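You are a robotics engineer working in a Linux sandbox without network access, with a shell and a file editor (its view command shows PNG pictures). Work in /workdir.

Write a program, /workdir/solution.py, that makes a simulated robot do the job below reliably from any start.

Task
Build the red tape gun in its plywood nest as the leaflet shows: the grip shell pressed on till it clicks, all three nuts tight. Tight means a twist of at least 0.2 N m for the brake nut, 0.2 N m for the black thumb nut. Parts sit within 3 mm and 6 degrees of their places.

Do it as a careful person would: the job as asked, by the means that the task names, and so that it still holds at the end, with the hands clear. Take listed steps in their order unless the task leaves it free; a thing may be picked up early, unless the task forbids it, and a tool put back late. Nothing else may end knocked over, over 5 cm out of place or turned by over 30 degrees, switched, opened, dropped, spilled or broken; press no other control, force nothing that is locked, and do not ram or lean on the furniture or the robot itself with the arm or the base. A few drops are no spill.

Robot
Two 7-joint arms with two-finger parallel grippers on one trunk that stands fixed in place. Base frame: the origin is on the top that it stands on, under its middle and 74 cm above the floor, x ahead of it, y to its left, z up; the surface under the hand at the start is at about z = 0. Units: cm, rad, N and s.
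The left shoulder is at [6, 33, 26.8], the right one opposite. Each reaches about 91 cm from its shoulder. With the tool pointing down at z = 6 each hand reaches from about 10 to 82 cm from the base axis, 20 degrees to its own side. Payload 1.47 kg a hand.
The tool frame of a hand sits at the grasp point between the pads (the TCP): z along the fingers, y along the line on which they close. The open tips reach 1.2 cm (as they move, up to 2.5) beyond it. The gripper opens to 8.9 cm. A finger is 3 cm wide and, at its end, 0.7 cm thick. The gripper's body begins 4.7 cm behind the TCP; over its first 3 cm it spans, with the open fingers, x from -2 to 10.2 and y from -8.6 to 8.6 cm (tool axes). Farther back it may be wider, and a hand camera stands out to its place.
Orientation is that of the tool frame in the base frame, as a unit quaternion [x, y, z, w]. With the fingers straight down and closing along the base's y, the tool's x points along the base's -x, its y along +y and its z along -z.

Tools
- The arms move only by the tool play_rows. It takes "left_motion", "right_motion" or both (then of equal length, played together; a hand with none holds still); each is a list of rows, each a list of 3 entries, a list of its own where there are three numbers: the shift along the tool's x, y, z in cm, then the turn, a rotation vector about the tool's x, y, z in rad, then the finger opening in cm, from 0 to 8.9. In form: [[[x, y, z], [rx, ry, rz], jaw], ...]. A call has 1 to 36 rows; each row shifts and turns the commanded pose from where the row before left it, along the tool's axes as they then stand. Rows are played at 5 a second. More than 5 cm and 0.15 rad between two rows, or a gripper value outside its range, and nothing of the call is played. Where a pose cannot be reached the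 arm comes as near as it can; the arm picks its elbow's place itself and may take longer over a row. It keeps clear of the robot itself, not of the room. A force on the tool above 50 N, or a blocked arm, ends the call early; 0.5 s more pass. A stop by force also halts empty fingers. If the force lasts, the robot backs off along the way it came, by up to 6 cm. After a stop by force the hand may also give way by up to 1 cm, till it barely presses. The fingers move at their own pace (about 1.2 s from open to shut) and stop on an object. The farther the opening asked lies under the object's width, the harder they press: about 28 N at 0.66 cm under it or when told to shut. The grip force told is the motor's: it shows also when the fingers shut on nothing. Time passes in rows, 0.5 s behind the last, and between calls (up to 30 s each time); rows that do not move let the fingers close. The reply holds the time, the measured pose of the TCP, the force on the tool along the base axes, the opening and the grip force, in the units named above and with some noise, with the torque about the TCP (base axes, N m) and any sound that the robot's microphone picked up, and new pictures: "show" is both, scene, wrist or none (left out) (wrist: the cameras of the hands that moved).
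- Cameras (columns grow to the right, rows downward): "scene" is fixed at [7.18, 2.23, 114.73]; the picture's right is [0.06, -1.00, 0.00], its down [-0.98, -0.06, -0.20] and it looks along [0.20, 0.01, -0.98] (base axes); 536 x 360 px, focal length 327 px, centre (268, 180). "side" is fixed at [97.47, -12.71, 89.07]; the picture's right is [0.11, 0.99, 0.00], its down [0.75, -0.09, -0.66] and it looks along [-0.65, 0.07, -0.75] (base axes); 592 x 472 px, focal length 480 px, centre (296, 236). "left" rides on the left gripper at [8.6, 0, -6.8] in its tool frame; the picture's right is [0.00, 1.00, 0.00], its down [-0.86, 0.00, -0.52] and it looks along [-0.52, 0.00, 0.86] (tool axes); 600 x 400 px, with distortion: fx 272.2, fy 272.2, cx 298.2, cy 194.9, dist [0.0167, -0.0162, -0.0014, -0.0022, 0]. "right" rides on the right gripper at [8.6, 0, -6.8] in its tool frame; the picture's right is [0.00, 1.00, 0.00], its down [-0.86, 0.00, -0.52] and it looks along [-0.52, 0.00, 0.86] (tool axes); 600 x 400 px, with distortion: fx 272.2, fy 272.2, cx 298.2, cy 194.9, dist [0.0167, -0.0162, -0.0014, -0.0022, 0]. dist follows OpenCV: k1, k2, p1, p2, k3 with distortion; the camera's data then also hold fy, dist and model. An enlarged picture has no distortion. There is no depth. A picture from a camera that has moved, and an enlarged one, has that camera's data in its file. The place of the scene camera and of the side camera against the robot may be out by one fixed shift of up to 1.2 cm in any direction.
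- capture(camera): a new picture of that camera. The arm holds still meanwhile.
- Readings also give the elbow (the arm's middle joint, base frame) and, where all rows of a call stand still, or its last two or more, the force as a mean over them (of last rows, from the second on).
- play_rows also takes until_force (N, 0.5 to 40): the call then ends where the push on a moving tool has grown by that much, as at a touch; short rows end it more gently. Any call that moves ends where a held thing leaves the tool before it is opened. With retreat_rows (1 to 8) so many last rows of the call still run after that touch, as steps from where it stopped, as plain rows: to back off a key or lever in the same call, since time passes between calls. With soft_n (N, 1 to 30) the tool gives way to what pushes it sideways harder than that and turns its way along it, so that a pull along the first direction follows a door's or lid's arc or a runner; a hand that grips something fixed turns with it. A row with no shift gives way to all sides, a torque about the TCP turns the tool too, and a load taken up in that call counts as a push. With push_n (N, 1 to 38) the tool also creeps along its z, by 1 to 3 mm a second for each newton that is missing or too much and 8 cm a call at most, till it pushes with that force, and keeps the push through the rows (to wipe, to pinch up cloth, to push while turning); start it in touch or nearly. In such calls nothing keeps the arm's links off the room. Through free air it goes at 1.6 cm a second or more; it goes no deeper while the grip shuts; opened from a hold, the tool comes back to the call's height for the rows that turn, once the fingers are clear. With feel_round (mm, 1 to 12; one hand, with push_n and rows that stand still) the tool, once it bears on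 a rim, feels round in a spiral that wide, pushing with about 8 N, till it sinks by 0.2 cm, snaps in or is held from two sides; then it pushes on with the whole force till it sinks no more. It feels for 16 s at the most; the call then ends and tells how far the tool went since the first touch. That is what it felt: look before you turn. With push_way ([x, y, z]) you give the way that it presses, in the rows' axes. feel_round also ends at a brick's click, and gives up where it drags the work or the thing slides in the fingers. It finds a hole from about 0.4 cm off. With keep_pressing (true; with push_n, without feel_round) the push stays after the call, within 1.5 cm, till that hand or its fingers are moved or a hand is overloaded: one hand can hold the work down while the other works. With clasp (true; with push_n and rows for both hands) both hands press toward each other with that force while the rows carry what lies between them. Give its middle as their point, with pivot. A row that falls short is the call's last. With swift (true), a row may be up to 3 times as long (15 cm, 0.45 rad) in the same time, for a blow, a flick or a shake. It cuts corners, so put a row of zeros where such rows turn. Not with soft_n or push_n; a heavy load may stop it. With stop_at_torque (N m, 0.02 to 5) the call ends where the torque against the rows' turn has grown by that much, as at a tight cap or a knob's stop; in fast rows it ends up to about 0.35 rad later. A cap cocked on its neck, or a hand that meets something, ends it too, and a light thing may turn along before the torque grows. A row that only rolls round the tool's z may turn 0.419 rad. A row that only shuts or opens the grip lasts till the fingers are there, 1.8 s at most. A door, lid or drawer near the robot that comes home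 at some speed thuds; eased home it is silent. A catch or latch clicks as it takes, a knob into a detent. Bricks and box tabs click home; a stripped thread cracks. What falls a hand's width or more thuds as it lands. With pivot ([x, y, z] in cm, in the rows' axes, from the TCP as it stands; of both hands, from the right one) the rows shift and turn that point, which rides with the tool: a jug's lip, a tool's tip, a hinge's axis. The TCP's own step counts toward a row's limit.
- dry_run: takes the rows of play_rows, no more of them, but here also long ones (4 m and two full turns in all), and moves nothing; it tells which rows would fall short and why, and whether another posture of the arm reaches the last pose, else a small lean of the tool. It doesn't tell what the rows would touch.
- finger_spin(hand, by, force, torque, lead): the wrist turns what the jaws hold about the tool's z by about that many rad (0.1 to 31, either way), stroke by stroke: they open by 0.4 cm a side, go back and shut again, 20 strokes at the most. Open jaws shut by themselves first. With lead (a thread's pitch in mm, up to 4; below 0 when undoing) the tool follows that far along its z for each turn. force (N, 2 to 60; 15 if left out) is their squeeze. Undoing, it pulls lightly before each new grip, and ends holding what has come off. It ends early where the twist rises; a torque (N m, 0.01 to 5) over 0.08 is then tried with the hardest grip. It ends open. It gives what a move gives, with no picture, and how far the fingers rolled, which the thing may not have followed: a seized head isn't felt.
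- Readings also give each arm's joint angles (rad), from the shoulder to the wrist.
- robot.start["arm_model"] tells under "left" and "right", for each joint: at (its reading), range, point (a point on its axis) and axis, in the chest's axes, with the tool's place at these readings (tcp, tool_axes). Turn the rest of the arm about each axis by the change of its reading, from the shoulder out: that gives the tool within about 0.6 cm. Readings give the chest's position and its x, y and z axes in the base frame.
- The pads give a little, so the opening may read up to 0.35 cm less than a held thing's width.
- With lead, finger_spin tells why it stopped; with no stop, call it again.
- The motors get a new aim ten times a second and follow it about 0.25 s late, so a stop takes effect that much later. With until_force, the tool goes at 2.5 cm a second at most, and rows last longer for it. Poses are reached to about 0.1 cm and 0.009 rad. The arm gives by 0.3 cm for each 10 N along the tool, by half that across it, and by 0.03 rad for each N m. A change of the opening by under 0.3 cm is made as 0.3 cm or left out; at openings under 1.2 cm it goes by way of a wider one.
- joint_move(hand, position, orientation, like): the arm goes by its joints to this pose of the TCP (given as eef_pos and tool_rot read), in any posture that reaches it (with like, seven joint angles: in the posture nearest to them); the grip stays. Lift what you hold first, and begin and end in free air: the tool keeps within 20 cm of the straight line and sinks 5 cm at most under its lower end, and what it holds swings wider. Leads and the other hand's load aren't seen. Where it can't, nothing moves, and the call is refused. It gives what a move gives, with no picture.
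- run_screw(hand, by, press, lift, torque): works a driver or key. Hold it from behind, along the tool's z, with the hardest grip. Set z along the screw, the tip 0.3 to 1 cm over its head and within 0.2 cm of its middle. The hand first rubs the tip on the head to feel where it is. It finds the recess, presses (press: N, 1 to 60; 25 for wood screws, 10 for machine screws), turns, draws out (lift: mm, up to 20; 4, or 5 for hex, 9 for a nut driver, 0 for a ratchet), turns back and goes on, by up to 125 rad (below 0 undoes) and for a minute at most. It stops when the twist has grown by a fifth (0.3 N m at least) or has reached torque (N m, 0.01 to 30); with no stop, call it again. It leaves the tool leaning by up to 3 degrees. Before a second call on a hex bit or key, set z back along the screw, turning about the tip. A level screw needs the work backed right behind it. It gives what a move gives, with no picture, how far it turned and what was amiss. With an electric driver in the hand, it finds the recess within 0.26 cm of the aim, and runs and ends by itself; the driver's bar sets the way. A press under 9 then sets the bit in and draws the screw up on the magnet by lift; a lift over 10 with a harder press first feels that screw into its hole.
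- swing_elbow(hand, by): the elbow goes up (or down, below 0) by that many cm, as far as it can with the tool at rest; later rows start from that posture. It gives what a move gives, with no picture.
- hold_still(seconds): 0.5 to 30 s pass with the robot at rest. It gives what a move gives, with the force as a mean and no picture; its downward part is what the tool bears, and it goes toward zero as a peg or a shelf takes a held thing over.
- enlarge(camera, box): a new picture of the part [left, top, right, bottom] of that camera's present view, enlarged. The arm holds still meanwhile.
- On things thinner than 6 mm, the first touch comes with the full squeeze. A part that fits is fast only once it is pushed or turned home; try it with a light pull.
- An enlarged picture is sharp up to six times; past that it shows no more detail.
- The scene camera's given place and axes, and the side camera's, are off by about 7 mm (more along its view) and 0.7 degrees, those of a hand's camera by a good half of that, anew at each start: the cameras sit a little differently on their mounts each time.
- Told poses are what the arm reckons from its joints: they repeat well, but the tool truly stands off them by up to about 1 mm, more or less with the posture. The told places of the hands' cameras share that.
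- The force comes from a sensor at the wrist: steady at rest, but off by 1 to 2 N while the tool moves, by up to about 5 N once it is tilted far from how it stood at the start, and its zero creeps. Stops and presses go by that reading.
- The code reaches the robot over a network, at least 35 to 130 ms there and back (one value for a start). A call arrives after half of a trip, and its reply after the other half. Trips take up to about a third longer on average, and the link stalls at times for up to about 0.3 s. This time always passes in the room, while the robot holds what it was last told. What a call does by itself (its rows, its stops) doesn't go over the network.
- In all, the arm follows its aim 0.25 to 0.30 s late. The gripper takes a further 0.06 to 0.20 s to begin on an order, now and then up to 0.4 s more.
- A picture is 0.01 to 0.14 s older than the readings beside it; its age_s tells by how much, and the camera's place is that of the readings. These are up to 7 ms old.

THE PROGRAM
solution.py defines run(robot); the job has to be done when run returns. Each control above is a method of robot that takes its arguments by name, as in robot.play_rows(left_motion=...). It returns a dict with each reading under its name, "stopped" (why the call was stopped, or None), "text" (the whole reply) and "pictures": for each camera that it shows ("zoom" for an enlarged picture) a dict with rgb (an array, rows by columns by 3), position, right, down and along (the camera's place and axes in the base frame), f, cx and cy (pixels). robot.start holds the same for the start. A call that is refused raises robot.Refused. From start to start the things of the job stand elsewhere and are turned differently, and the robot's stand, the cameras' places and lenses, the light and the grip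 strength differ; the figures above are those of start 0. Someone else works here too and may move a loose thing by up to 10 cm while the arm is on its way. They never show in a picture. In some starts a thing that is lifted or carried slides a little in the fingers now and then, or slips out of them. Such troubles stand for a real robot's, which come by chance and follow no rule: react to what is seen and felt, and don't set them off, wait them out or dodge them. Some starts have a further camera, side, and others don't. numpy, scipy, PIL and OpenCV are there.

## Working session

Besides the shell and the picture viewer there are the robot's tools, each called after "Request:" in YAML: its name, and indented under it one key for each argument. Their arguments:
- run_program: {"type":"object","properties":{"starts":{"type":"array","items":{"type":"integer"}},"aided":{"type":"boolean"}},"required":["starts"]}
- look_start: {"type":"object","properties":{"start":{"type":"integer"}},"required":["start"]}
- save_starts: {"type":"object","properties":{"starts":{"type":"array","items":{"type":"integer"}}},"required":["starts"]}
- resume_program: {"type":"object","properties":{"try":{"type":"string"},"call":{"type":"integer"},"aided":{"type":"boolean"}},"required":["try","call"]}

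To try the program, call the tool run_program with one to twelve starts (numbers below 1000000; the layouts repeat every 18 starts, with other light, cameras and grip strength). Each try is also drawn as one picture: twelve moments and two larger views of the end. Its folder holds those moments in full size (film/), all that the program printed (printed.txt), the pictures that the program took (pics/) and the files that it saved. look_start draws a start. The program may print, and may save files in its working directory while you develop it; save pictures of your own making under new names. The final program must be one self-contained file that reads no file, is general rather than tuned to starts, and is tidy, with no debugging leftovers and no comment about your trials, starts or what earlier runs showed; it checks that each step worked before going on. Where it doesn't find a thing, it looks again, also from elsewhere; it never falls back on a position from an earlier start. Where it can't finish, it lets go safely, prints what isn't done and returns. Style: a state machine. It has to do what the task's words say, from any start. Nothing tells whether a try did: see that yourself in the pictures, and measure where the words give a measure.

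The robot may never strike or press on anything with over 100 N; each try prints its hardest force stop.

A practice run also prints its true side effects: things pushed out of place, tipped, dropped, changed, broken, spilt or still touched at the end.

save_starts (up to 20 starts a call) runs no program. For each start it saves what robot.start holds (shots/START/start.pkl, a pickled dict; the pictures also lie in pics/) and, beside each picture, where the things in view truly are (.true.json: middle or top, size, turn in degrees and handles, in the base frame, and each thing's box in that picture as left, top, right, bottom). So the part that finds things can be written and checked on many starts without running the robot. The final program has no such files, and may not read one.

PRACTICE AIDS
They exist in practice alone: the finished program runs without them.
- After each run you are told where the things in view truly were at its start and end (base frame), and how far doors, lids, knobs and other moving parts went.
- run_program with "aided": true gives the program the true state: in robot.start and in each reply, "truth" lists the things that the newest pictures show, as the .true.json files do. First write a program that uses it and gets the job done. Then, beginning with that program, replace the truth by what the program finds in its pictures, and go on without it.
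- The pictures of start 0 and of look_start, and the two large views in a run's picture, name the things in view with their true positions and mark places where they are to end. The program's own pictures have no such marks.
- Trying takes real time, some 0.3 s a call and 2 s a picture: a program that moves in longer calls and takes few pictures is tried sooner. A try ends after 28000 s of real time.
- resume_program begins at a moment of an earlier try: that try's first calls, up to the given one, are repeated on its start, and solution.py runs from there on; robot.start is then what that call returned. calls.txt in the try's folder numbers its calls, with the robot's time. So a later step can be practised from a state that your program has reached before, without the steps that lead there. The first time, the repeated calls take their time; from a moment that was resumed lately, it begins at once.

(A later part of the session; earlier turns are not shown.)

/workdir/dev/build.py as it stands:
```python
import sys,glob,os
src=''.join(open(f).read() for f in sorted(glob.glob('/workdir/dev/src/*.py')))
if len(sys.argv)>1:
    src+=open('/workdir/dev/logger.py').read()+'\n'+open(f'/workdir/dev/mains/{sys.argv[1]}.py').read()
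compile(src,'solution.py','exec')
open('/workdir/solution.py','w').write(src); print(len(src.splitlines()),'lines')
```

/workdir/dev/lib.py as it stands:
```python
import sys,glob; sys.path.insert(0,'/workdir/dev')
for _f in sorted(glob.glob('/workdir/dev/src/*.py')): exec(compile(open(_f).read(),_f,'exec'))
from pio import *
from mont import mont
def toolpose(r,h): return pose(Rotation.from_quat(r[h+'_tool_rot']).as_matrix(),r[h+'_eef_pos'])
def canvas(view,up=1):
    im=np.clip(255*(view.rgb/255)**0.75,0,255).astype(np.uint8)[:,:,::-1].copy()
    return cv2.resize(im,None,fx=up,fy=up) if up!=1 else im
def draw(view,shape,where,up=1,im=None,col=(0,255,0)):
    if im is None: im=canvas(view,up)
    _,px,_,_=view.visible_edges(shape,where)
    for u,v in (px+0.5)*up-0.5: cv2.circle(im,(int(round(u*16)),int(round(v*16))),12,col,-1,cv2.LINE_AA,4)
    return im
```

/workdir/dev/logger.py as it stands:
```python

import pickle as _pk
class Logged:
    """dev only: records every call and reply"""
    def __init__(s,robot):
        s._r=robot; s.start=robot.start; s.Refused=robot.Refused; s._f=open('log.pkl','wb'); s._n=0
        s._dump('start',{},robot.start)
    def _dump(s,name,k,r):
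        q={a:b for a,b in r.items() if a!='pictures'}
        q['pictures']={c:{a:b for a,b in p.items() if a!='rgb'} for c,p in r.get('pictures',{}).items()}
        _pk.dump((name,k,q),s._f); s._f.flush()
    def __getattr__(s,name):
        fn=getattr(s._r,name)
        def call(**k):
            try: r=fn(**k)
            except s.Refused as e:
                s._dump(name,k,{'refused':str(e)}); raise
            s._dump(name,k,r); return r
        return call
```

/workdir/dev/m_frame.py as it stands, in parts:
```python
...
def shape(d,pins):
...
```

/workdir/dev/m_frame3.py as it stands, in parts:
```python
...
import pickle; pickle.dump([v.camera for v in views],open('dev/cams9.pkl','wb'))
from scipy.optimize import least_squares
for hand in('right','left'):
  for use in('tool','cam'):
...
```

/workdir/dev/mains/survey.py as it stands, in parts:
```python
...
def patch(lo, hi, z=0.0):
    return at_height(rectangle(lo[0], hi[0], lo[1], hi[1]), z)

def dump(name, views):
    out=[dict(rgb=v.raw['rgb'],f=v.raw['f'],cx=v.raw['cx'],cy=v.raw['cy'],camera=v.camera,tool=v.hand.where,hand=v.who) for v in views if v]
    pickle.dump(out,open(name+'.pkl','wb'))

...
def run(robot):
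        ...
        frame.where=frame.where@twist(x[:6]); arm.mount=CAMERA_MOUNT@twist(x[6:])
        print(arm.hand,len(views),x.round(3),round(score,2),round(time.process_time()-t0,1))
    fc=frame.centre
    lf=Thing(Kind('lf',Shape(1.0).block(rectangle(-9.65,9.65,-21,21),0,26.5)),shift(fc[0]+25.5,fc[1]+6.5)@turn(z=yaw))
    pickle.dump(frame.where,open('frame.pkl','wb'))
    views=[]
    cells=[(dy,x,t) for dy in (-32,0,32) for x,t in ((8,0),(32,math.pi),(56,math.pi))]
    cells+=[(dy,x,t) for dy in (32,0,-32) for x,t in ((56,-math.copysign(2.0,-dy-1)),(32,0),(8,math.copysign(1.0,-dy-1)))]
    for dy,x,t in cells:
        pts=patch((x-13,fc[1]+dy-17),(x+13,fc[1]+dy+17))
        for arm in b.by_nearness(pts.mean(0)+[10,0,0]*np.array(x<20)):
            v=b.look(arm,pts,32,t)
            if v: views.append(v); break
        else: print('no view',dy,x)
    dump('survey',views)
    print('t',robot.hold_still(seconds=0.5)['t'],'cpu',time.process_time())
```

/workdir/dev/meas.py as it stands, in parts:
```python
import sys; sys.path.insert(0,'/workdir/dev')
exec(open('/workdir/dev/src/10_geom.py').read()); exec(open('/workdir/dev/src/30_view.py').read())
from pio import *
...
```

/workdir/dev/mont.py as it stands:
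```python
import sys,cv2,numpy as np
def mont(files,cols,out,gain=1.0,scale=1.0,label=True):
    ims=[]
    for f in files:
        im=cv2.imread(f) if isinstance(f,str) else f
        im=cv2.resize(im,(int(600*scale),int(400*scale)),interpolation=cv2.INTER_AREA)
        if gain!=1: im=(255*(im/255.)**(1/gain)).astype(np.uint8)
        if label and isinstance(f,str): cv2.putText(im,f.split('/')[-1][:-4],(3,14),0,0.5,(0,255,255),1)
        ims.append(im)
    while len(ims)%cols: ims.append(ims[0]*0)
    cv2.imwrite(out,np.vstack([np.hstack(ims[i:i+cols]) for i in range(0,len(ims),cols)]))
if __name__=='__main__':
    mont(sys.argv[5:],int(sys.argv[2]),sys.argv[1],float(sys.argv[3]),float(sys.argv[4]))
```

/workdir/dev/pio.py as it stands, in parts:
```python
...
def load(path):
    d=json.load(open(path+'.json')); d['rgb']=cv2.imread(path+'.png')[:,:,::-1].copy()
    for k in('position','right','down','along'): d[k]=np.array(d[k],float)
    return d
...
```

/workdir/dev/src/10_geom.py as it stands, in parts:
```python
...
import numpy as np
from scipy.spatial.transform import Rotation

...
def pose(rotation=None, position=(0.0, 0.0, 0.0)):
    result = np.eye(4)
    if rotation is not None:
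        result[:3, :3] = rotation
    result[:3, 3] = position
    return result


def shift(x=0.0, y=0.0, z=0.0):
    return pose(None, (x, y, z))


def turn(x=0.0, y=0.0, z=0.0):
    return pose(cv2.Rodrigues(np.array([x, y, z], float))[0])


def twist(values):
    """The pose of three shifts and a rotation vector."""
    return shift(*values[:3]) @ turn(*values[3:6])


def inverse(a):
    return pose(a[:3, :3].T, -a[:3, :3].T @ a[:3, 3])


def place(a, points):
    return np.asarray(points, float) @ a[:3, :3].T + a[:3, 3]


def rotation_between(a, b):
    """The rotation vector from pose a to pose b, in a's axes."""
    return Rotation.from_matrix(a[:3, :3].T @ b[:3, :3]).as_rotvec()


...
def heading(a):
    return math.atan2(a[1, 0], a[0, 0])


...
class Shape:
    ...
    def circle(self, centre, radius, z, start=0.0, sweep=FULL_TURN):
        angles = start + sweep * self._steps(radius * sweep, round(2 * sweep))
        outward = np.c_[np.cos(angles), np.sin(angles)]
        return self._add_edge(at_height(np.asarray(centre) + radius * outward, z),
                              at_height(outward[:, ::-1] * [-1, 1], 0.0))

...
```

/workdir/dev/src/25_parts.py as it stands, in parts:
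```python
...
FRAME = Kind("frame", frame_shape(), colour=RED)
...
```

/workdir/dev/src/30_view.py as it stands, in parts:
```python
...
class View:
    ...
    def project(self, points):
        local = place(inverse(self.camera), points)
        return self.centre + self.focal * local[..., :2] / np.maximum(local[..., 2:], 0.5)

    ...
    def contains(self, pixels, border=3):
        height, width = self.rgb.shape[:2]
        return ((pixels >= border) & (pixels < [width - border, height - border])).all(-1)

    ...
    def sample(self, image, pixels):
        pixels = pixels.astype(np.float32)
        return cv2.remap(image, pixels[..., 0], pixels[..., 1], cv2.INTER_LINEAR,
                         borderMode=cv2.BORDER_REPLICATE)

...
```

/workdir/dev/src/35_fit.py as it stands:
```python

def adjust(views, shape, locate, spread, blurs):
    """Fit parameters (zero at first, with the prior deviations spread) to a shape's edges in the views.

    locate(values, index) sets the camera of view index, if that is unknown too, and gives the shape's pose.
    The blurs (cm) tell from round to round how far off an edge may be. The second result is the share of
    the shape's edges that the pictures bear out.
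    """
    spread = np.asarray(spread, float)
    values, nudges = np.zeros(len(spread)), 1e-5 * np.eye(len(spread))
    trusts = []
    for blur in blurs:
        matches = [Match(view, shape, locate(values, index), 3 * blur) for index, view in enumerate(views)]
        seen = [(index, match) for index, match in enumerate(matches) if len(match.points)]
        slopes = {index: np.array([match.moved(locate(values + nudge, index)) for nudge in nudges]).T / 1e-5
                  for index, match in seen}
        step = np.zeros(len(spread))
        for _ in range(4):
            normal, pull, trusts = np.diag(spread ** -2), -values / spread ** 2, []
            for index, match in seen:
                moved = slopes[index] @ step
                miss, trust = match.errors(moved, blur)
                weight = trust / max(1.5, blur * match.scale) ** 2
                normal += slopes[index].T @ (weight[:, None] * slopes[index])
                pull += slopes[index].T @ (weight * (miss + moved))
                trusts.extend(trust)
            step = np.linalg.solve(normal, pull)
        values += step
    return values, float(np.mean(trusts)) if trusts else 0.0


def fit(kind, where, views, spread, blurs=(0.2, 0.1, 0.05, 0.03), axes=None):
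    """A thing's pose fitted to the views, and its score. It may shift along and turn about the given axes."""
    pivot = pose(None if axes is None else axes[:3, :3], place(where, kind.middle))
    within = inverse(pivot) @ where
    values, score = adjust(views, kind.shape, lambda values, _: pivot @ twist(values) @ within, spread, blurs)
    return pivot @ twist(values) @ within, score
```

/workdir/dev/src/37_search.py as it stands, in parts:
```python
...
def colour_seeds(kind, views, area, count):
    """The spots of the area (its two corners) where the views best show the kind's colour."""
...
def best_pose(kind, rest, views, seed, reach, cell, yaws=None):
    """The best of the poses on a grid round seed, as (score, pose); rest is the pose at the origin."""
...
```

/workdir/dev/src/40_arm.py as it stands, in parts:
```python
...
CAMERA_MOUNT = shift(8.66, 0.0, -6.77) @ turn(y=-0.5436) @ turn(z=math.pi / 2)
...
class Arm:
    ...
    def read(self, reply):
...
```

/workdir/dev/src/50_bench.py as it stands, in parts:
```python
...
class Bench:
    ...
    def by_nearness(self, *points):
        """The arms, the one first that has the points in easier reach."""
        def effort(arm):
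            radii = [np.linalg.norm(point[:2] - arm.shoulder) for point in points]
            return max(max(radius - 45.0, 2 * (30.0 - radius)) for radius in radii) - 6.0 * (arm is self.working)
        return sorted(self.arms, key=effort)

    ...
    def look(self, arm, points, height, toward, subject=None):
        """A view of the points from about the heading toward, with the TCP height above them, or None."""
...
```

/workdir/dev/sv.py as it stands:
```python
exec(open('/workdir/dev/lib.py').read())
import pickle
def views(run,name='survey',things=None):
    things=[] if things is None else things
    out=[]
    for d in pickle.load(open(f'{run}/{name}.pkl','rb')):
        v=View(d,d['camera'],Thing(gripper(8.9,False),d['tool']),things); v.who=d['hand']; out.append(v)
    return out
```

View /workdir/pics/m.png

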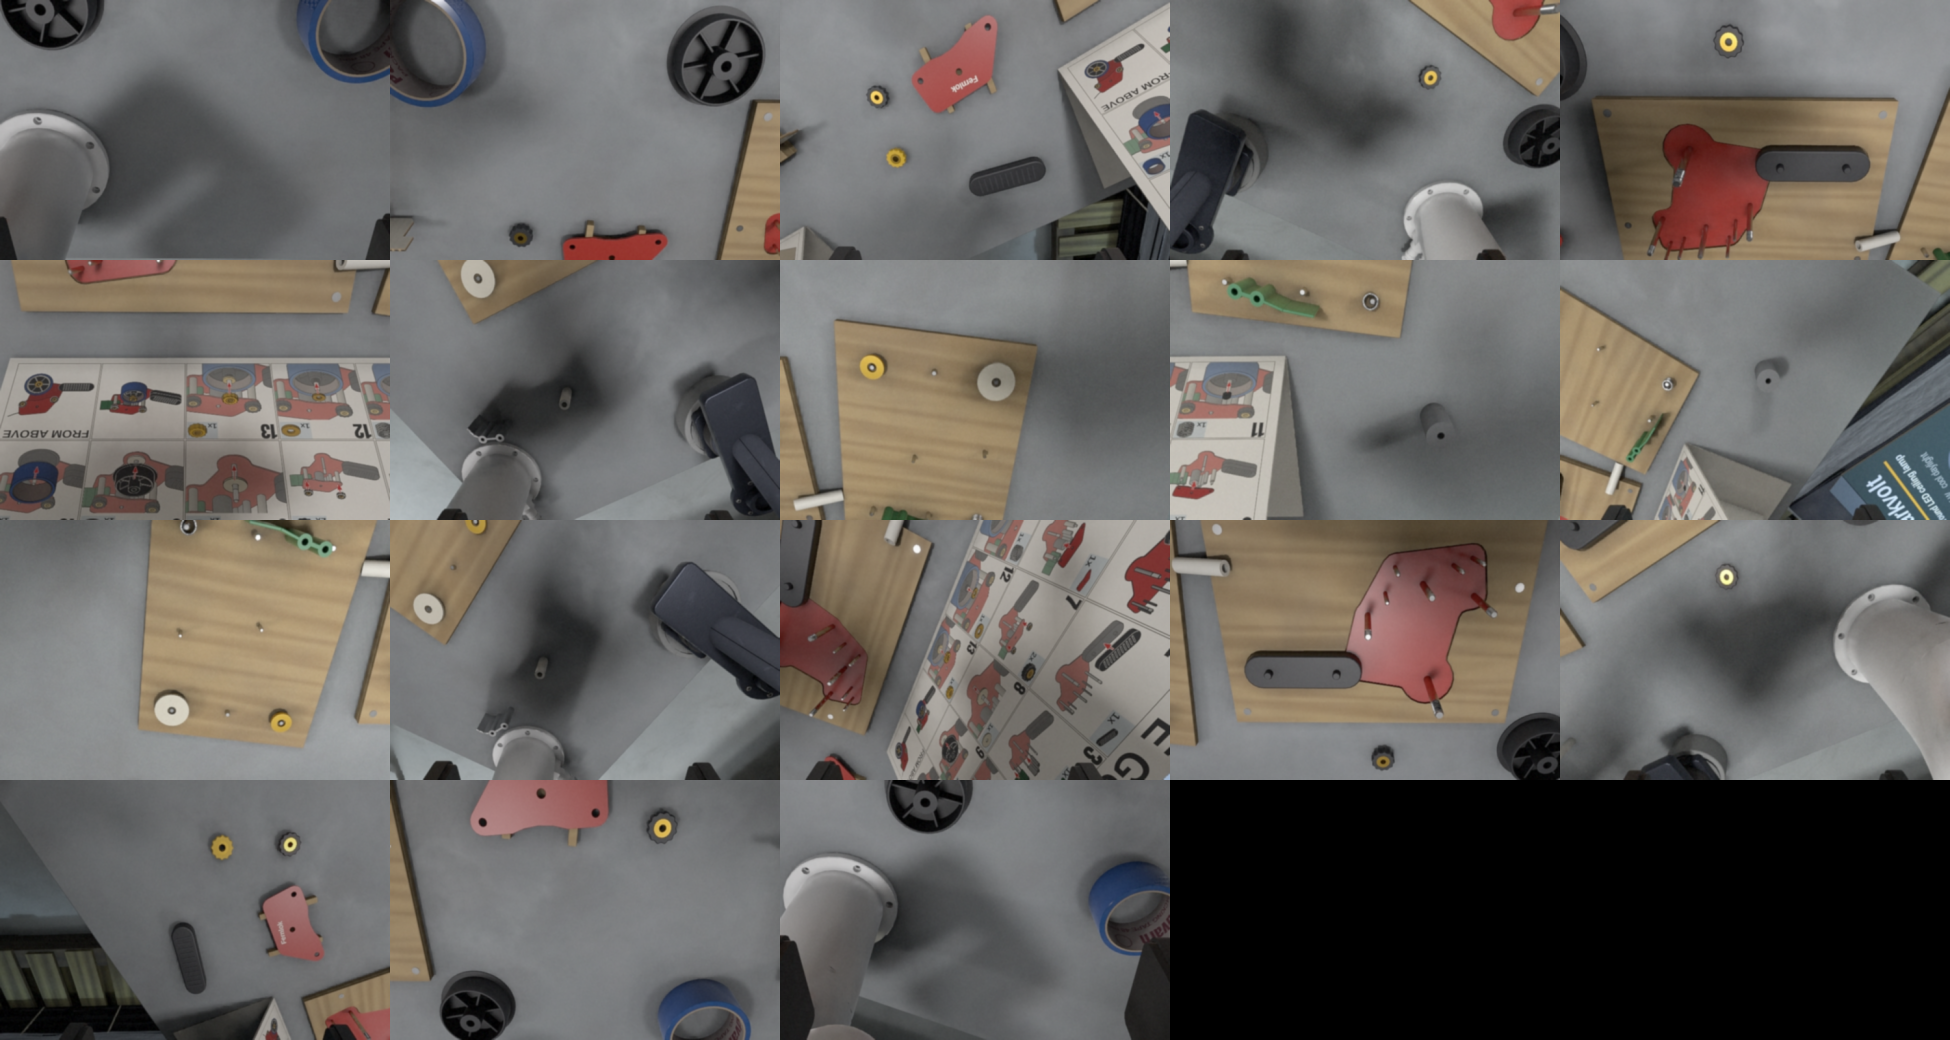

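```bash
cd /workdir && python - <<'E'
p='/workdir/dev/mains/survey.py'; s=open(p).read()
a=s.index("    for dy,x,t in cells:"); b=s.index("    dump('survey'")
s=s[:a]+'''    jobs=[]; b.working,keep=None,b.working
    for n,(dy,x,t) in enumerate(cells):
        pts=patch((x-13,fc[1]+dy-17),(x+13,fc[1]+dy+17))
        arms=b.by_nearness(pts.mean(0)+[12,0,0]*np.array(x<20))
        jobs.append((arms[0] is not keep,n,pts,t,arms))
    b.working=keep; got=[]
    for _,n,pts,t,arms in sorted(jobs,key=lambda j:j[:2]):
        for arm in arms:
            v=b.look(arm,pts,32,t)
            if v: got.append((n,v)); break
        else: print('no view',n)
    views=[v for n,v in sorted(got,key=lambda g:g[0])]
'''+s[b:]
open(p,'w').write(s)
E
python dev/build.py survey
```

```text
965 lines
```

Request:
run_program:
  starts: [3,5,7,8,9,10,13,14,16]
  aided: true

```text
start 3: the program ran to its end; ended at 155 s after 93 calls; force stops 0; side effects: none; picture: runs/012_start3/film.png
truly, at the start (base frame, cm): brake pad middle [28.2, 15.8, 2.0], turned -89.0 degrees; tape hub middle [21.3, -19.6, 2.0], turned 127.0 degrees; blue tape roll middle [13.4, -49.8, 2.4], turned -42.0 degrees; brake spring middle [33.5, 12.6, 1.6], turned -98.0 degrees; brass washer middle [28.5, 4.0, 2.0], turned -89.0 degrees; tape guide middle [28.8, 24.0, 2.5], turned -43.0 degrees; tape wiper middle [17.4, -7.7, 2.5], turned 0.0 degrees; rubber roller middle [14.3, 3.7, 2.5], turned 153.0 degrees; spacer sleeve middle [23.3, -8.4, 2.6], turned 135.0 degrees; spacer sleeve middle [51.0, 7.9, 0.6], turned 91.0 degrees; side plate middle [44.7, -40.9, 1.4], turned -90.0 degrees; brake nut middle [37.8, -36.7, 0.8], turned -111.0 degrees; black thumb nut middle [55.2, -41.9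, 0.8], turned -166.0 degrees; black thumb nut middle [41.3, -51.4, 0.8], turned -97.0 degrees; grip shell middle [55.4, -54.6, 0.9], turned 127.0 degrees; peg board middle [36.6, 10.0, 1.2], turned -89.0 degrees
truly, at the end (base frame, cm): brake pad middle [28.2, 15.8, 2.0], turned -89.0 degrees; tape hub middle [21.3, -19.6, 2.0], turned 127.0 degrees; blue tape roll middle [13.4, -49.8, 2.4], turned -42.0 degrees; brake spring middle [33.5, 12.6, 1.6], turned -98.0 degrees; brass washer middle [28.5, 4.0, 2.0], turned -89.0 degrees; tape guide middle [28.8, 24.0, 2.5], turned -43.0 degrees; tape wiper middle [17.4, -7.7, 2.5], turned 0.0 degrees; rubber roller middle [14.3, 3.7, 2.5], turned 153.0 degrees; spacer sleeve middle [23.3, -8.4, 2.6], turned 135.0 degrees; spacer sleeve middle [51.0, 7.9, 0.6], turned 91.0 degrees; side plate middle [44.7, -40.9, 1.4], turned -90.0 degrees; brake nut middle [37.8, -36.7, 0.8], turned -111.0 degrees; black thumb nut middle [55.2, -41.9, 0.8], turned -166.0 degrees; black thumb nut middle [41.3, -51.4, 0.8], turned -97.0 degrees; grip shell middle [55.4, -54.6, 0.9], turned 127.0 degrees; short divider middle [28.0, -75.5, 3.9], turned -90.0 degrees
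frame [ 37.5 -16.2  -0. ] 0.6450354701742235
left 4 [-0.45   0.229 -0.001 -0.     0.001 -0.014  0.365 -0.204 -0.357 -0.002
 -0.006  0.01 ] 0.23 0.5
right 4 [-0.588  0.107  0.002  0.002  0.001  0.013 -0.1   -0.531  0.07  -0.004
  0.003  0.003] 0.56 0.4
t 154.5 cpu 4.629659162

start 5: the program ran to its end; ended at 158 s after 93 calls; force stops 0; side effects: none; picture: runs/012_start5/film.png
truly, at the start (base frame, cm): brake pad middle [29.7, 17.8, 2.0], turned -89.0 degrees; tape hub middle [21.5, -31.8, 2.0], turned 73.0 degrees; blue tape roll middle [16.9, -52.2, 2.4], turned -33.0 degrees; brake spring middle [23.7, 6.0, 0.6], turned 142.0 degrees; brass washer middle [29.9, 6.0, 2.0], turned -89.0 degrees; tape guide middle [47.7, 25.2, 2.5], turned 175.0 degrees; tape wiper middle [9.5, -8.0, 2.5], turned -111.0 degrees; rubber roller middle [12.1, 5.9, 2.5], turned -150.0 degrees; spacer sleeve middle [44.2, 8.5, 3.6], turned -139.0 degrees; spacer sleeve middle [49.4, 9.1, 3.6], turned -72.0 degrees; side plate middle [45.7, -40.5, 1.4], turned -102.0 degrees; brake nut middle [44.8, -57.5, 0.8], turned -177.0 degrees; black thumb nut middle [33.7, -60.3, 0.8], turned -117.0 degrees; black thumb nut middle [27.2, -41.5, 0.8], turned -165.0 degrees; grip shell middle [58.0, -55.4, 0.9], turned -13.0 degrees; peg board middle [38.1, 12.0, 1.2], turned -89.0 degrees
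truly, at the end (base frame, cm): brake pad middle [29.7, 17.8, 2.0], turned -89.0 degrees; tape hub middle [21.5, -31.8, 2.0], turned 73.0 degrees; blue tape roll middle [16.9, -52.2, 2.4], turned -33.0 degrees; brake spring middle [23.7, 6.0, 0.6], turned 142.0 degrees; brass washer middle [29.9, 6.0, 2.0], turned -89.0 degrees; tape guide middle [47.7, 25.2, 2.5], turned 175.0 degrees; tape wiper middle [9.5, -8.0, 2.5], turned -111.0 degrees; rubber roller middle [12.1, 5.9, 2.5], turned -150.0 degrees; spacer sleeve middle [44.2, 8.5, 3.6], turned -139.0 degrees; spacer sleeve middle [49.4, 9.1, 3.6], turned -72.0 degrees; side plate middle [45.7, -40.5, 1.4], turned -102.0 degrees; brake nut middle [44.8, -57.5, 0.8], turned -177.0 degrees; black thumb nut middle [33.7, -60.3, 0.8], turned -117.0 degrees; black thumb nut middle [27.2, -41.5, 0.8], turned -165.0 degrees; grip shell middle [58.0, -55.4, 0.9], turned -13.0 degrees; short divider middle [28.0, -75.5, 3.9], turned -90.0 degrees
frame [ 36.6 -17.1   0. ] 0.4314147936897371
left 4 [-8.900e-02  1.268e+00  5.000e-03  5.000e-03  0.000e+00 -1.700e-02
  3.040e-01 -2.100e-01  1.135e+00 -2.000e-03 -1.000e-03  9.000e-03] 0.45 0.4
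right 4 [-0.019 -0.135  0.003 -0.002  0.003  0.025  0.289 -0.072  0.702 -0.007
 -0.    -0.015] 0.65 0.5
t 157.6 cpu 4.922934808

start 7: the program ran to its end; ended at 154 s after 93 calls; force stops 0; side effects: none; picture: runs/012_start7/film.png
truly, at the start (base frame, cm): brake pad middle [20.1, 46.5, 2.0], turned -92.0 degrees; tape hub middle [16.4, 9.7, 2.0], turned -147.0 degrees; blue tape roll middle [7.1, -20.8, 2.4], turned 91.0 degrees; brake spring middle [42.9, 31.0, 0.6], turned -155.0 degrees; brass washer middle [19.7, 34.7, 2.0], turned -92.0 degrees; tape guide middle [21.7, 24.3, 2.5], turned -110.0 degrees; tape wiper middle [25.9, 33.9, 3.5], turned -153.0 degrees; rubber roller middle [38.9, 36.6, 3.5], turned -40.0 degrees; spacer sleeve middle [46.5, 48.8, 2.6], turned -75.0 degrees; spacer sleeve middle [42.7, 41.7, 0.6], turned -92.0 degrees; side plate middle [44.8, -9.3, 1.4], turned -77.0 degrees; brake nut middle [20.4, -1.6, 0.8], turned 165.0 degrees; black thumb nut middle [25.1, -23.7, 0.8], turned -106.0 degrees; black thumb nut middle [6.5, -7.9, 0.8], turned 160.0 degrees; grip shell middle [40.2, -28.4, 0.9], turned 62.0 degrees; tape gun frame middle [36.5, 14.1, 5.0], turned -90.0 degrees
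truly, at the end (base frame, cm): brake pad middle [20.1, 46.5, 2.0], turned -92.0 degrees; tape hub middle [16.4, 9.7, 2.0], turned -147.0 degrees; blue tape roll middle [7.1, -20.8, 2.4], turned 91.0 degrees; brake spring middle [42.9, 31.0, 0.6], turned -155.0 degrees; brass washer middle [19.7, 34.7, 2.0], turned -92.0 degrees; tape guide middle [21.7, 24.3, 2.5], turned -110.0 degrees; tape wiper middle [25.9, 33.9, 3.5], turned -153.0 degrees; rubber roller middle [38.9, 36.6, 3.5], turned -40.0 degrees; spacer sleeve middle [46.5, 48.8, 2.6], turned -75.0 degrees; spacer sleeve middle [42.7, 41.7, 0.6], turned -92.0 degrees; side plate middle [44.8, -9.3, 1.4], turned -77.0 degrees; brake nut middle [20.4, -1.6, 0.8], turned 165.0 degrees; black thumb nut middle [25.1, -23.7, 0.8], turned -106.0 degrees; black thumb nut middle [6.5, -7.9, 0.8], turned 160.0 degrees; grip shell middle [40.2, -28.4, 0.9], turned 62.0 degrees; brown bulb tray middle [34.0, -70.5, 4.0], turned -90.0 degrees
frame [36.8 13.7  0. ] 0.4826979002680209
left 4 [-0.301  0.38   0.006  0.001  0.001  0.006  0.173 -0.226  0.929  0.003
  0.007 -0.007] 0.67 0.4
right 4 [ 0.012  0.084 -0.     0.    -0.001 -0.015 -0.184 -0.54  -0.605 -0.004
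  0.002  0.004] 0.68 0.5
t 154.3 cpu 4.737631167

start 8: the program ran to its end; ended at 178 s after 140 calls; force stops 0; side effects: none; picture: runs/012_start8/film.png
truly, at the start (base frame, cm): brake pad middle [22.0, 73.3, 2.0], turned -91.0 degrees; tape hub middle [18.1, 16.9, 2.0], turned 17.0 degrees; blue tape roll middle [-1.5, 13.3, 2.4], turned -139.0 degrees; brake spring middle [46.0, 83.2, 0.6], turned 10.0 degrees; brass washer middle [21.7, 61.5, 2.0], turned -91.0 degrees; tape guide middle [13.2, 69.9, 2.5], turned 86.0 degrees; tape wiper middle [39.3, 55.6, 1.7], turned 141.0 degrees; rubber roller middle [17.6, 44.7, 2.5], turned 161.0 degrees; spacer sleeve middle [12.8, 45.0, 2.6], turned -39.0 degrees; spacer sleeve middle [44.1, 68.9, 2.6], turned 170.0 degrees; side plate middle [29.6, 12.5, 1.4], turned -98.0 degrees; brake nut middle [38.1, 16.6, 0.8], turned 9.0 degrees; black thumb nut middle [15.9, -2.6, 0.8], turned -45.0 degrees; black thumb nut middle [48.4, 2.4, 0.8], turned -17.0 degrees; grip shell middle [30.9, -4.3, 0.9], turned 137.0 degrees; long divider middle [35.0, -20.5, 3.9], turned -90.0 degrees
truly, at the end (base frame, cm): brake pad middle [22.0, 73.3, 2.0], turned -91.0 degrees; tape hub middle [18.1, 16.9, 2.0], turned 17.0 degrees; blue tape roll middle [-1.5, 13.3, 2.4], turned -139.0 degrees; brake spring middle [46.0, 83.2, 0.6], turned 10.0 degrees; brass washer middle [21.7, 61.5, 2.0], turned -91.0 degrees; tape guide middle [13.2, 69.9, 2.5], turned 86.0 degrees; tape wiper middle [39.3, 55.6, 1.7], turned 141.0 degrees; rubber roller middle [17.6, 44.7, 2.5], turned 161.0 degrees; spacer sleeve middle [12.8, 45.0, 2.6], turned -39.0 degrees; spacer sleeve middle [44.1, 68.9, 2.6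], turned 170.0 degrees; side plate middle [29.6, 12.5, 1.4], turned -98.0 degrees; brake nut middle [38.1, 16.6, 0.8], turned 9.0 degrees; black thumb nut middle [48.4, 2.4, 0.8], turned -17.0 degrees; grip shell middle [30.9, -4.3, 0.9], turned 137.0 degrees; blue candle bulb box middle [20.5, -64.5, 5.0], turned -94.0 degrees; blue candle bulb box middle [29.0, -64.5, 5.0], turned -88.0 degrees
frame [31.6 39.3 -0. ] 0.7097388698265782
left 4 [-0.167 -0.108  0.001  0.001  0.002 -0.01  -0.189  0.026 -0.018 -0.001
 -0.004  0.011] 0.66 0.4
right 3 [-0.023 -0.031  0.002  0.001  0.002  0.006 -0.015 -0.13   0.228  0.004
  0.002  0.021] 0.65 0.7
t 177.6 cpu 4.876969998

start 9: the program ran to its end; ended at 154 s after 97 calls; force stops 0; side effects: none; picture: runs/012_start9/film.png
truly, at the start (base frame, cm): brake pad middle [22.5, 28.0, 2.0], turned -90.0 degrees; tape hub middle [22.4, -31.9, 2.0], turned -64.0 degrees; blue tape roll middle [9.5, -50.0, 2.4], turned 147.0 degrees; brake spring middle [28.6, 20.4, 1.6], turned -122.0 degrees; brass washer middle [22.5, 16.2, 2.0], turned -90.0 degrees; tape guide middle [28.6, 38.8, 2.5], turned 40.0 degrees; tape wiper middle [30.5, 15.2, 3.5], turned 32.0 degrees; rubber roller middle [6.6, 6.3, 2.5], turned 83.0 degrees; spacer sleeve middle [46.4, 26.9, 2.6], turned 84.0 degrees; spacer sleeve middle [20.9, 20.6, 3.6], turned -14.0 degrees; side plate middle [38.8, -34.8, 1.4], turned -73.0 degrees; brake nut middle [-0.3, -22.9, 0.8], turned 17.0 degrees; black thumb nut middle [20.6, -44.4, 0.8], turned 48.0 degrees; black thumb nut middle [6.9, -20.6, 0.8], turned 160.0 degrees; grip shell middle [57.2, -33.5, 0.9], turned -80.0 degrees; tape gun leaflet middle [55.0, -0.5, 13.3], turned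 -92.0 degrees
truly, at the end (base frame, cm): brake pad middle [22.5, 28.0, 2.0], turned -90.0 degrees; tape hub middle [22.4, -31.9, 2.0], turned -64.0 degrees; blue tape roll middle [9.5, -50.0, 2.4], turned 147.0 degrees; brake spring middle [28.6, 20.4, 1.6], turned -122.0 degrees; brass washer middle [22.5, 16.2, 2.0], turned -90.0 degrees; tape guide middle [28.6, 38.8, 2.5], turned 40.0 degrees; tape wiper middle [30.5, 15.2, 3.5], turned 32.0 degrees; rubber roller middle [6.6, 6.3, 2.5], turned 83.0 degrees; spacer sleeve middle [46.4, 26.9, 2.6], turned 84.0 degrees; spacer sleeve middle [20.9, 20.6, 3.6], turned -14.0 degrees; side plate middle [38.8, -34.8, 1.4], turned -73.0 degrees; brake nut middle [-0.3, -22.9, 0.8], turned 17.0 degrees; black thumb nut middle [20.6, -44.4, 0.8], turned 48.0 degrees; black thumb nut middle [6.9, -20.6, 0.8], turned 160.0 degrees; grip shell middle [57.2, -33.5, 0.9], turned -80.0 degrees; short divider middle [23.0, -65.5, 3.9], turned -90.0 degrees
frame [32.1 -6.3 -0. ] 0.638882075011389
left 4 [-0.61   0.514 -0.     0.001  0.002 -0.006  0.59  -0.006 -0.659  0.003
  0.001  0.006] 0.68 0.4
right 4 [-0.063  0.039  0.001 -0.001 -0.    -0.011 -0.161  0.296  0.475 -0.002
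 -0.006  0.009] 0.68 0.5
t 154.1 cpu 4.966867676

start 10: the program ran to its end; ended at 166 s after 101 calls; force stops 0; side effects: none; picture: runs/012_start10/film.png
truly, at the start (base frame, cm): brake pad middle [27.5, 28.0, 2.0], turned -90.0 degrees; tape hub middle [20.1, -33.5, 2.0], turned 178.0 degrees; blue tape roll middle [32.8, -28.7, 2.4], turned 126.0 degrees; brake spring middle [47.0, 36.6, 0.6], turned -65.0 degrees; brass washer middle [27.5, 16.2, 2.0], turned -90.0 degrees; tape guide middle [44.3, 9.8, 2.5], turned 105.0 degrees; tape wiper middle [43.9, 28.2, 3.5], turned 60.0 degrees; rubber roller middle [39.0, 35.2, 2.5], turned 101.0 degrees; spacer sleeve middle [24.2, 17.9, 3.6], turned -68.0 degrees; spacer sleeve middle [16.6, 24.1, 2.6], turned 110.0 degrees; side plate middle [48.6, -31.1, 1.4], turned -61.0 degrees; brake nut middle [24.8, -18.8, 0.8], turned -176.0 degrees; black thumb nut middle [41.5, -47.0, 0.8], turned -78.0 degrees; black thumb nut middle [16.1, -3.6, 0.8], turned -166.0 degrees; grip shell middle [16.8, -52.0, 0.9], turned -4.0 degrees; tape gun leaflet middle [58.9, 0.0, 13.3], turned -90.0 degrees
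truly, at the end (base frame, cm): brake pad middle [27.5, 28.0, 2.0], turned -90.0 degrees; tape hub middle [20.1, -33.5, 2.0], turned 178.0 degrees; blue tape roll middle [32.8, -28.7, 2.4], turned 126.0 degrees; brake spring middle [47.0, 36.6, 0.6], turned -65.0 degrees; brass washer middle [27.5, 16.2, 2.0], turned -90.0 degrees; tape guide middle [44.3, 9.8, 2.5], turned 105.0 degrees; tape wiper middle [43.9, 28.2, 3.5], turned 60.0 degrees; rubber roller middle [39.0, 35.2, 2.5], turned 101.0 degrees; spacer sleeve middle [24.2, 17.9, 3.6], turned -68.0 degrees; spacer sleeve middle [16.6, 24.1, 2.6], turned 110.0 degrees; side plate middle [48.6, -31.1, 1.4], turned -61.0 degrees; brake nut middle [24.8, -18.8, 0.8], turned -176.0 degrees; black thumb nut middle [41.5, -47.0, 0.8], turned -78.0 degrees; black thumb nut middle [16.1, -3.6, 0.8], turned -166.0 degrees; grip shell middle [16.8, -52.0, 0.9], turned -4.0 degrees; short divider middle [28.0, -65.5, 3.9], turned -90.0 degrees
frame [36.2 -6.2 -0. ] 0.6852317845185201
left 4 [ 0.153  0.195 -0.003  0.001  0.002 -0.006  0.027  0.269  0.017 -0.003
 -0.     0.005] 0.66 0.5
right 4 [-0.031  0.123 -0.001 -0.     0.002  0.001  0.026 -0.211 -0.439 -0.004
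 -0.006  0.009] 0.63 0.5
t 166.4 cpu 4.658747035

start 13: the program ran to its end; ended at 159 s after 101 calls; force stops 0; side effects: none; picture: runs/012_start13/film.png
truly, at the start (base frame, cm): brake pad middle [26.7, 27.1, 2.0], turned -88.0 degrees; tape hub middle [14.0, -10.5, 2.0], turned 22.0 degrees; blue tape roll middle [11.7, -48.0, 2.4], turned 169.0 degrees; brake spring middle [23.2, -8.0, 0.6], turned 108.0 degrees; brass washer middle [27.0, 15.3, 2.0], turned -88.0 degrees; tape guide middle [55.2, 25.3, 2.5], turned 52.0 degrees; tape wiper middle [17.7, 9.0, 2.5], turned 27.0 degrees; rubber roller middle [45.9, 37.0, 2.5], turned 0.0 degrees; spacer sleeve middle [39.1, 42.0, 2.6], turned 83.0 degrees; spacer sleeve middle [32.6, 9.1, 1.5], turned -168.0 degrees; side plate middle [46.3, -30.7, 1.4], turned -105.0 degrees; brake nut middle [63.0, -42.7, 0.8], turned 163.0 degrees; black thumb nut middle [56.3, -30.9, 0.8], turned 123.0 degrees; black thumb nut middle [34.3, -26.4, 0.8], turned 69.0 degrees; grip shell middle [37.8, -43.0, 0.9], turned -88.0 degrees; peg board middle [35.1, 21.3, 1.2], turned -88.0 degrees
truly, at the end (base frame, cm): brake pad middle [26.7, 27.1, 2.0], turned -88.0 degrees; tape hub middle [14.0, -10.5, 2.0], turned 22.0 degrees; blue tape roll middle [11.7, -48.0, 2.4], turned 169.0 degrees; brake spring middle [23.2, -8.0, 0.6], turned 108.0 degrees; brass washer middle [27.0, 15.3, 2.0], turned -88.0 degrees; tape guide middle [55.2, 25.3, 2.5], turned 52.0 degrees; tape wiper middle [17.7, 9.0, 2.5], turned 27.0 degrees; rubber roller middle [45.9, 37.0, 2.5], turned 0.0 degrees; spacer sleeve middle [39.1, 42.0, 2.6], turned 83.0 degrees; spacer sleeve middle [32.6, 9.1, 1.5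], turned -168.0 degrees; side plate middle [46.3, -30.7, 1.4], turned -105.0 degrees; brake nut middle [63.0, -42.7, 0.8], turned 163.0 degrees; black thumb nut middle [56.3, -30.9, 0.8], turned 123.0 degrees; black thumb nut middle [34.3, -26.4, 0.8], turned 69.0 degrees; grip shell middle [37.8, -43.0, 0.9], turned -88.0 degrees; short divider middle [28.0, -65.5, 3.9], turned -90.0 degrees
frame [36.2 -6.2  0. ] 0.5887287557426153
left 4 [ 0.329  0.306  0.004  0.001  0.003 -0.003 -0.132  0.077  0.501 -0.004
  0.005  0.002] 0.64 0.5
right 4 [ 0.003 -0.013 -0.002 -0.001  0.     0.005  0.172 -0.001 -0.33  -0.005
 -0.007  0.001] 0.59 0.5
t 159.0 cpu 4.556999932

start 14: the program ran to its end; ended at 153 s after 100 calls; force stops 0; side effects: none; picture: runs/012_start14/film.png
truly, at the start (base frame, cm): brake pad middle [27.5, 58.0, 2.0], turned -90.0 degrees; tape hub middle [20.6, 22.2, 2.0], turned -39.0 degrees; blue tape roll middle [16.7, -2.5, 2.4], turned 32.0 degrees; brake spring middle [17.5, 32.9, 0.6], turned 28.0 degrees; brass washer middle [27.5, 46.2, 2.0], turned -90.0 degrees; tape guide middle [13.5, 57.2, 2.5], turned -107.0 degrees; tape wiper middle [47.7, 67.9, 2.5], turned 26.0 degrees; rubber roller middle [14.3, 41.6, 2.5], turned -66.0 degrees; spacer sleeve middle [34.9, 38.8, 2.6], turned -128.0 degrees; spacer sleeve middle [23.1, 65.1, 2.6], turned 0.0 degrees; side plate middle [42.1, -0.2, 1.4], turned -97.0 degrees; brake nut middle [48.3, 15.4, 0.8], turned -6.0 degrees; black thumb nut middle [13.4, -15.0, 0.8], turned -61.0 degrees; black thumb nut middle [44.1, -12.6, 0.8], turned -122.0 degrees; grip shell middle [34.8, -19.1, 0.9], turned 36.0 degrees; plate rest middle [42.4, -0.3, 0.6], turned -97.0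 degrees
truly, at the end (base frame, cm): brake pad middle [27.5, 58.0, 2.0], turned -90.0 degrees; tape hub middle [20.6, 22.2, 2.0], turned -39.0 degrees; blue tape roll middle [16.7, -2.5, 2.4], turned 32.0 degrees; brake spring middle [17.5, 32.9, 0.6], turned 28.0 degrees; brass washer middle [27.5, 46.2, 2.0], turned -90.0 degrees; tape guide middle [13.5, 57.2, 2.5], turned -107.0 degrees; tape wiper middle [47.7, 67.9, 2.5], turned 26.0 degrees; rubber roller middle [14.3, 41.6, 2.5], turned -66.0 degrees; spacer sleeve middle [34.9, 38.8, 2.6], turned -128.0 degrees; spacer sleeve middle [23.1, 65.1, 2.6], turned 0.0 degrees; side plate middle [42.1, -0.2, 1.4], turned -97.0 degrees; brake nut middle [48.3, 15.4, 0.8], turned -6.0 degrees; black thumb nut middle [13.4, -15.0, 0.8], turned -61.0 degrees; black thumb nut middle [44.1, -12.6, 0.8], turned -122.0 degrees; grip shell middle [34.8, -19.1, 0.9], turned 36.0 degrees; blue candle bulb box middle [25.5, -79.5, 5.0], turned -94.0 degrees
frame [36.8 24.4  0. ] 0.4438925542186435
left 4 [-0.343 -0.35   0.009 -0.     0.004 -0.002  0.008 -0.069  1.278  0.009
 -0.007  0.007] 0.59 0.4
right 4 [-0.053  0.052 -0.     0.    -0.001 -0.     0.136 -0.316 -0.929  0.001
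 -0.004  0.002] 0.63 0.5
t 153.4 cpu 4.553894156

start 16: the program ran to its end; ended at 153 s after 94 calls; force stops 0; side effects: none; picture: runs/012_start16/film.png
truly, at the start (base frame, cm): brake pad middle [23.6, 39.6, 2.0], turned -93.0 degrees; tape hub middle [15.1, 3.3, 2.0], turned -113.0 degrees; blue tape roll middle [3.1, -14.7, 2.4], turned -147.0 degrees; brake spring middle [13.7, 24.7, 0.6], turned 77.0 degrees; brass washer middle [23.0, 27.8, 2.0], turned -93.0 degrees; tape guide middle [27.5, 32.7, 3.5], turned -178.0 degrees; tape wiper middle [45.3, 31.9, 0.9], turned 63.0 degrees; rubber roller middle [52.7, 35.9, 2.5], turned -124.0 degrees; spacer sleeve middle [43.0, 15.8, 2.6], turned -81.0 degrees; spacer sleeve middle [17.3, 17.4, 2.6], turned -154.0 degrees; side plate middle [33.9, -24.4, 1.4], turned -59.0 degrees; brake nut middle [42.8, -7.1, 0.8], turned 50.0 degrees; black thumb nut middle [20.1, -42.5, 0.8], turned 29.0 degrees; black thumb nut middle [25.6, -13.4, 0.8], turned 117.0 degrees; grip shell middle [18.0, -30.6, 0.9], turned -172.0 degrees; tape gun leaflet middle [56.4, 8.0, 13.3], turned -90.0 degrees
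truly, at the end (base frame, cm): brake pad middle [23.6, 39.6, 2.0], turned -93.0 degrees; tape hub middle [15.1, 3.3, 2.0], turned -113.0 degrees; blue tape roll middle [3.1, -14.7, 2.4], turned -147.0 degrees; brake spring middle [13.7, 24.7, 0.6], turned 77.0 degrees; brass washer middle [23.0, 27.8, 2.0], turned -93.0 degrees; tape guide middle [27.5, 32.7, 3.5], turned -178.0 degrees; tape wiper middle [45.3, 31.9, 0.9], turned 63.0 degrees; rubber roller middle [52.7, 35.9, 2.5], turned -124.0 degrees; spacer sleeve middle [43.0, 15.8, 2.6], turned -81.0 degrees; spacer sleeve middle [17.3, 17.4, 2.6], turned -154.0 degrees; side plate middle [33.9, -24.4, 1.4], turned -59.0 degrees; brake nut middle [42.8, -7.1, 0.8], turned 50.0 degrees; black thumb nut middle [20.1, -42.5, 0.8], turned 29.0 degrees; black thumb nut middle [25.6, -13.4, 0.8], turned 117.0 degrees; grip shell middle [18.0, -30.6, 0.9], turned -172.0 degrees; short divider middle [23.0, -55.5, 3.9], turned -90.0 degrees
frame [31.6  4.2 -0. ] 0.5970277916195021
left 4 [-0.022 -0.186 -0.002  0.001  0.001  0.007 -0.068  0.045 -0.584 -0.
  0.002 -0.005] 0.7 0.5
right 4 [-0.063  0.046  0.003  0.001  0.004 -0.004  0.043 -0.043  0.33  -0.
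 -0.006 -0.002] 0.61 0.4
t 153.4 cpu 4.433643714
```

```bash
cd /workdir
cat >> dev/src/37_search.py <<'E'


def calibrate(views, frame, mount):
    """The camera's true mount and the frame's pose that fit views from several sides, and the fit's score."""
    targets = []
    for view in views:
        _, where = best_pose(FRAME, turn(z=heading(frame)), [view], frame[:3, 3], 2.5, 0.3, (-0.03, 0.0, 0.03))
        where, _ = fit(FRAME, frame if where is None else where, [view], [1, 1, 1, 0.02, 0.02, 0.03],
                       (0.4, 0.25, 0.15, 0.08))
        targets.append(view.project(place(where, FRAME.shape.corners)))
    spread = np.array([1.0, 1.0, 0.03, 0.002, 0.002, 0.05, 0.6, 0.6, 0.6, 0.012, 0.012, 0.012])

    def locate(values, index):
        views[index].camera = views[index].hand.where @ mount @ twist(values[6:])
        return frame @ twist(values[:6])

    def misses(values):
        corners = [place(locate(values, index), FRAME.shape.corners) for index in range(len(views))]
        pixels = [view.project(points) - target for view, points, target in zip(views, corners, targets)]
        return np.r_[np.ravel(pixels) / 10, values / spread]

    first = least_squares(misses, np.zeros(12), loss="soft_l1", x_scale=spread).x
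    values, score = adjust(views, FRAME.shape, locate, spread, (0.15, 0.08, 0.05, 0.03), first)
    return mount @ twist(values[6:]), frame @ twist(values[:6]), score
E
python - <<'E'
p='/workdir/dev/src/35_fit.py'; s=open(p).read()
s=s.replace("def adjust(views, shape, locate, spread, blurs):","def adjust(views, shape, locate, spread, blurs, first=0.0):")
s=s.replace("values, nudges = np.zeros(len(spread)), 1e-5","values, nudges = first + np.zeros(len(spread)), 1e-5")
s=s.replace("(zero at first, with the prior deviations spread)","(expected to be zero within spread)")
open(p,'w').write(s)
p='/workdir/dev/src/10_geom.py'; s=open(p).read()
s=s.replace("from scipy.spatial","from scipy.optimize import least_squares\nfrom scipy.spatial")
open(p,'w').write(s)
E
cat >> dev/sv.py <<'E'
import json,glob,time
RUNS={0:'runs/011_start0',6:'runs/011_start6',**{s:f'runs/012_start{s}' for s in (3,5,7,8,9,10,13,14,16)}}
def truth(s):
    T={}
    for f in glob.glob(f'/workdir/shots/{s}/**/*.true.json',recursive=True):
        d=json.load(open(f))
        for t in (d if isinstance(d,list) else d.get('things',d)): T[(t['name'],str(t['centre']))]=t
    return list(T.values())
def survey(s,things=None):
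    cal=pickle.load(open(f'{RUNS[s]}/cal.pkl','rb')); V=views(RUNS[s],'survey',things)
    for v in V: v.camera=v.hand.where@cal[v.who]
    return V,cal['frame']
E
python - <<'E'
exec(open('/workdir/dev/sv.py').read())
np.set_printoptions(suppress=True,linewidth=200)
for s,r in RUNS.items():
    v=views(r,'lookout')[0]; res=[]
    for seed in colour_seeds(FRAME,[v],((0,-70),(70,70)),4):
        sc,w=best_pose(FRAME,shift(-5.5,-1.5),[v],seed,4,0.5)
        if w is not None: res.append(fit(FRAME,w,[v],[1,1,1,.01,.01,.05],(.5,.3,.2,.12)))
    w,sc=max(res,key=lambda r:r[1]); fr=shift(*w[:2,3])@turn(z=heading(w)); out={}
    for h in('left','right'):
        t=time.time(); V=views(r,'calib_'+h)
        m,fr,sc2=calibrate(V,fr,CAMERA_MOUNT); out[h]=m; d=inverse(CAMERA_MOUNT)@m
        print(s,round(sc,2),h,round(sc2,2),d[:3,3].round(2),rotation_between(pose(),d).round(3),place(fr,(5,6.8,0)).round(2),round(heading(fr),4),round(time.time()-t,1))
    out['frame']=fr; pickle.dump(out,open(r+'/cal.pkl','wb'))
E
```

```text
0 0.69 left 0.68 [ 0.04  0.16 -0.02] [ 0.003 -0.004  0.003] [ 36.49 -10.88  -0.  ] -0.0017 0.6
0 0.69 right 0.63 [-0.22  0.25  0.37] [-0.    -0.006  0.001] [ 36.49 -10.91  -0.  ] 0.0019 0.5
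6 0.67 left 0.65 [-0.32  0.34 -0.43] [-0.008  0.007 -0.005] [ 36.46 -15.91  -0.  ] 0.0052 0.5
6 0.67 right 0.65 [-0.03  0.41 -0.01] [-0.     0.003 -0.007] [ 36.51 -15.89   0.  ] 0.0007 0.4
3 0.65 left 0.7 [-0.02 -0.53 -0.55] [ 0.002  0.015 -0.019] [ 36.48 -15.98   0.  ] 0.0237 0.5
3 0.65 right 0.56 [-0.1  -0.53  0.07] [-0.004  0.003  0.003] [ 36.49 -15.87   0.  ] -0.0024 0.6
5 0.66 left 0.65 [0.21 0.04 1.25] [0.006 0.005 0.003] [ 36.54 -15.91  -0.  ] -0.0034 0.6
5 0.66 right 0.65 [ 0.29 -0.06  0.7 ] [-0.007 -0.001 -0.014] [ 36.44 -15.96   0.01] 0.01 0.6
7 0.63 left 0.67 [ 0.17 -0.23  0.93] [ 0.003  0.007 -0.007] [36.47 14.11  0.  ] 0.0099 0.5
7 0.63 right 0.68 [-0.19 -0.54 -0.6 ] [-0.004  0.002  0.004] [36.58 14.12  0.01] -0.0047 0.4
8 0.71 left 0.66 [-0.19  0.03 -0.02] [-0.001 -0.004  0.011] [31.54 39.11 -0.  ] -0.0154 0.5
8 0.71 right 0.65 [ 0.03 -0.11  0.23] [0.004 0.001 0.022] [31.49 39.12 -0.  ] -0.0112 0.4
9 0.68 left 0.68 [ 0.59 -0.01 -0.66] [0.003 0.001 0.006] [31.53 -5.85 -0.  ] 0.0003 0.5
9 0.68 right 0.68 [-0.16  0.29  0.47] [-0.002 -0.006  0.009] [31.54 -5.87 -0.  ] -0.0109 0.5
10 0.69 left 0.66 [0.03 0.27 0.02] [-0.003 -0.     0.005] [36.44 -5.99 -0.01] -0.0014 0.5
10 0.69 right 0.63 [ 0.03 -0.21 -0.44] [-0.004 -0.006  0.009] [36.41 -5.87 -0.02] -0.0009 0.5
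13 0.63 left 0.64 [-0.13  0.08  0.5 ] [-0.004  0.005  0.002] [36.5  -5.93 -0.  ] -0.0063 0.5
13 0.63 right 0.59 [ 0.17  0.   -0.33] [-0.005 -0.007  0.001] [36.47 -5.92 -0.01] -0.0013 0.5
14 0.66 left 0.58 [ 0.01 -0.07  1.28] [ 0.009 -0.007  0.007] [36.52 24.05 -0.01] -0.0006 0.4
14 0.66 right 0.63 [ 0.14 -0.31 -0.93] [ 0.001 -0.004  0.002] [36.46 24.1  -0.01] -0.0011 0.4
16 0.67 left 0.7 [-0.07  0.05 -0.58] [-0.     0.002 -0.005] [31.51  4.08  0.  ] -0.0006 0.5
16 0.67 right 0.61 [ 0.04 -0.05  0.32] [-0.    -0.005 -0.002] [31.47  4.1  -0.01] -0.0045 0.5
```

```bash
cd /workdir && python - <<'E'
exec(open('/workdir/dev/sv.py').read())
exec(open('/workdir/dev/src/37_search.py').read().replace("0.002, 0.002, 0.05, 0.6","0.002, 0.002, 0.0002, 0.6"))
np.set_printoptions(suppress=True,linewidth=200)
for s,r in RUNS.items():
    out=pickle.load(open(r+'/cal.pkl','rb')); fr=shift(*place(out['frame'],(5,6.8,0))[:2])@shift(-5,-6.8)
    for h in('left','right'):
        out[h],f2,sc=calibrate(views(r,'calib_'+h),fr,CAMERA_MOUNT)
    out['frame']=f2; pickle.dump(out,open(r+'/cal.pkl','wb'))
# peg board rectified at the pegs' tops
ims=[]
for s in (0,3,5,13):
    V,fr=survey(s); T={t['name']:t for t in truth(s)}; b=T['peg board']; W=shift(*b['centre'][:2])@turn(z=math.radians(b['yaw']+90))
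    xs=np.arange(13,-13,-1/20); ys=np.arange(11,-11,-1/20)
    G=place(W,np.stack(np.broadcast_arrays(xs[:,None],ys[None,:],2.4),-1))
    acc=0;n=0
    for v in V:
        px=v.project(G); ins=v.contains(px)[...,None]; acc=acc+ins*v.sample(v.rgb,px); n=n+ins
    im=(acc/np.maximum(n,1)).astype(np.uint8)[:,:,::-1].copy()
    for i in range(0,520,20):
        for j in range(0,440,20): cv2.circle(im,(j,i),2 if (i-260)%100==0 and (j-220)%100==0 else 0,(0,0,255),-1)
    ims.append(im)
cv2.imwrite('pics/m.png',np.hstack(ims))
E
```

```text
(no output)
```

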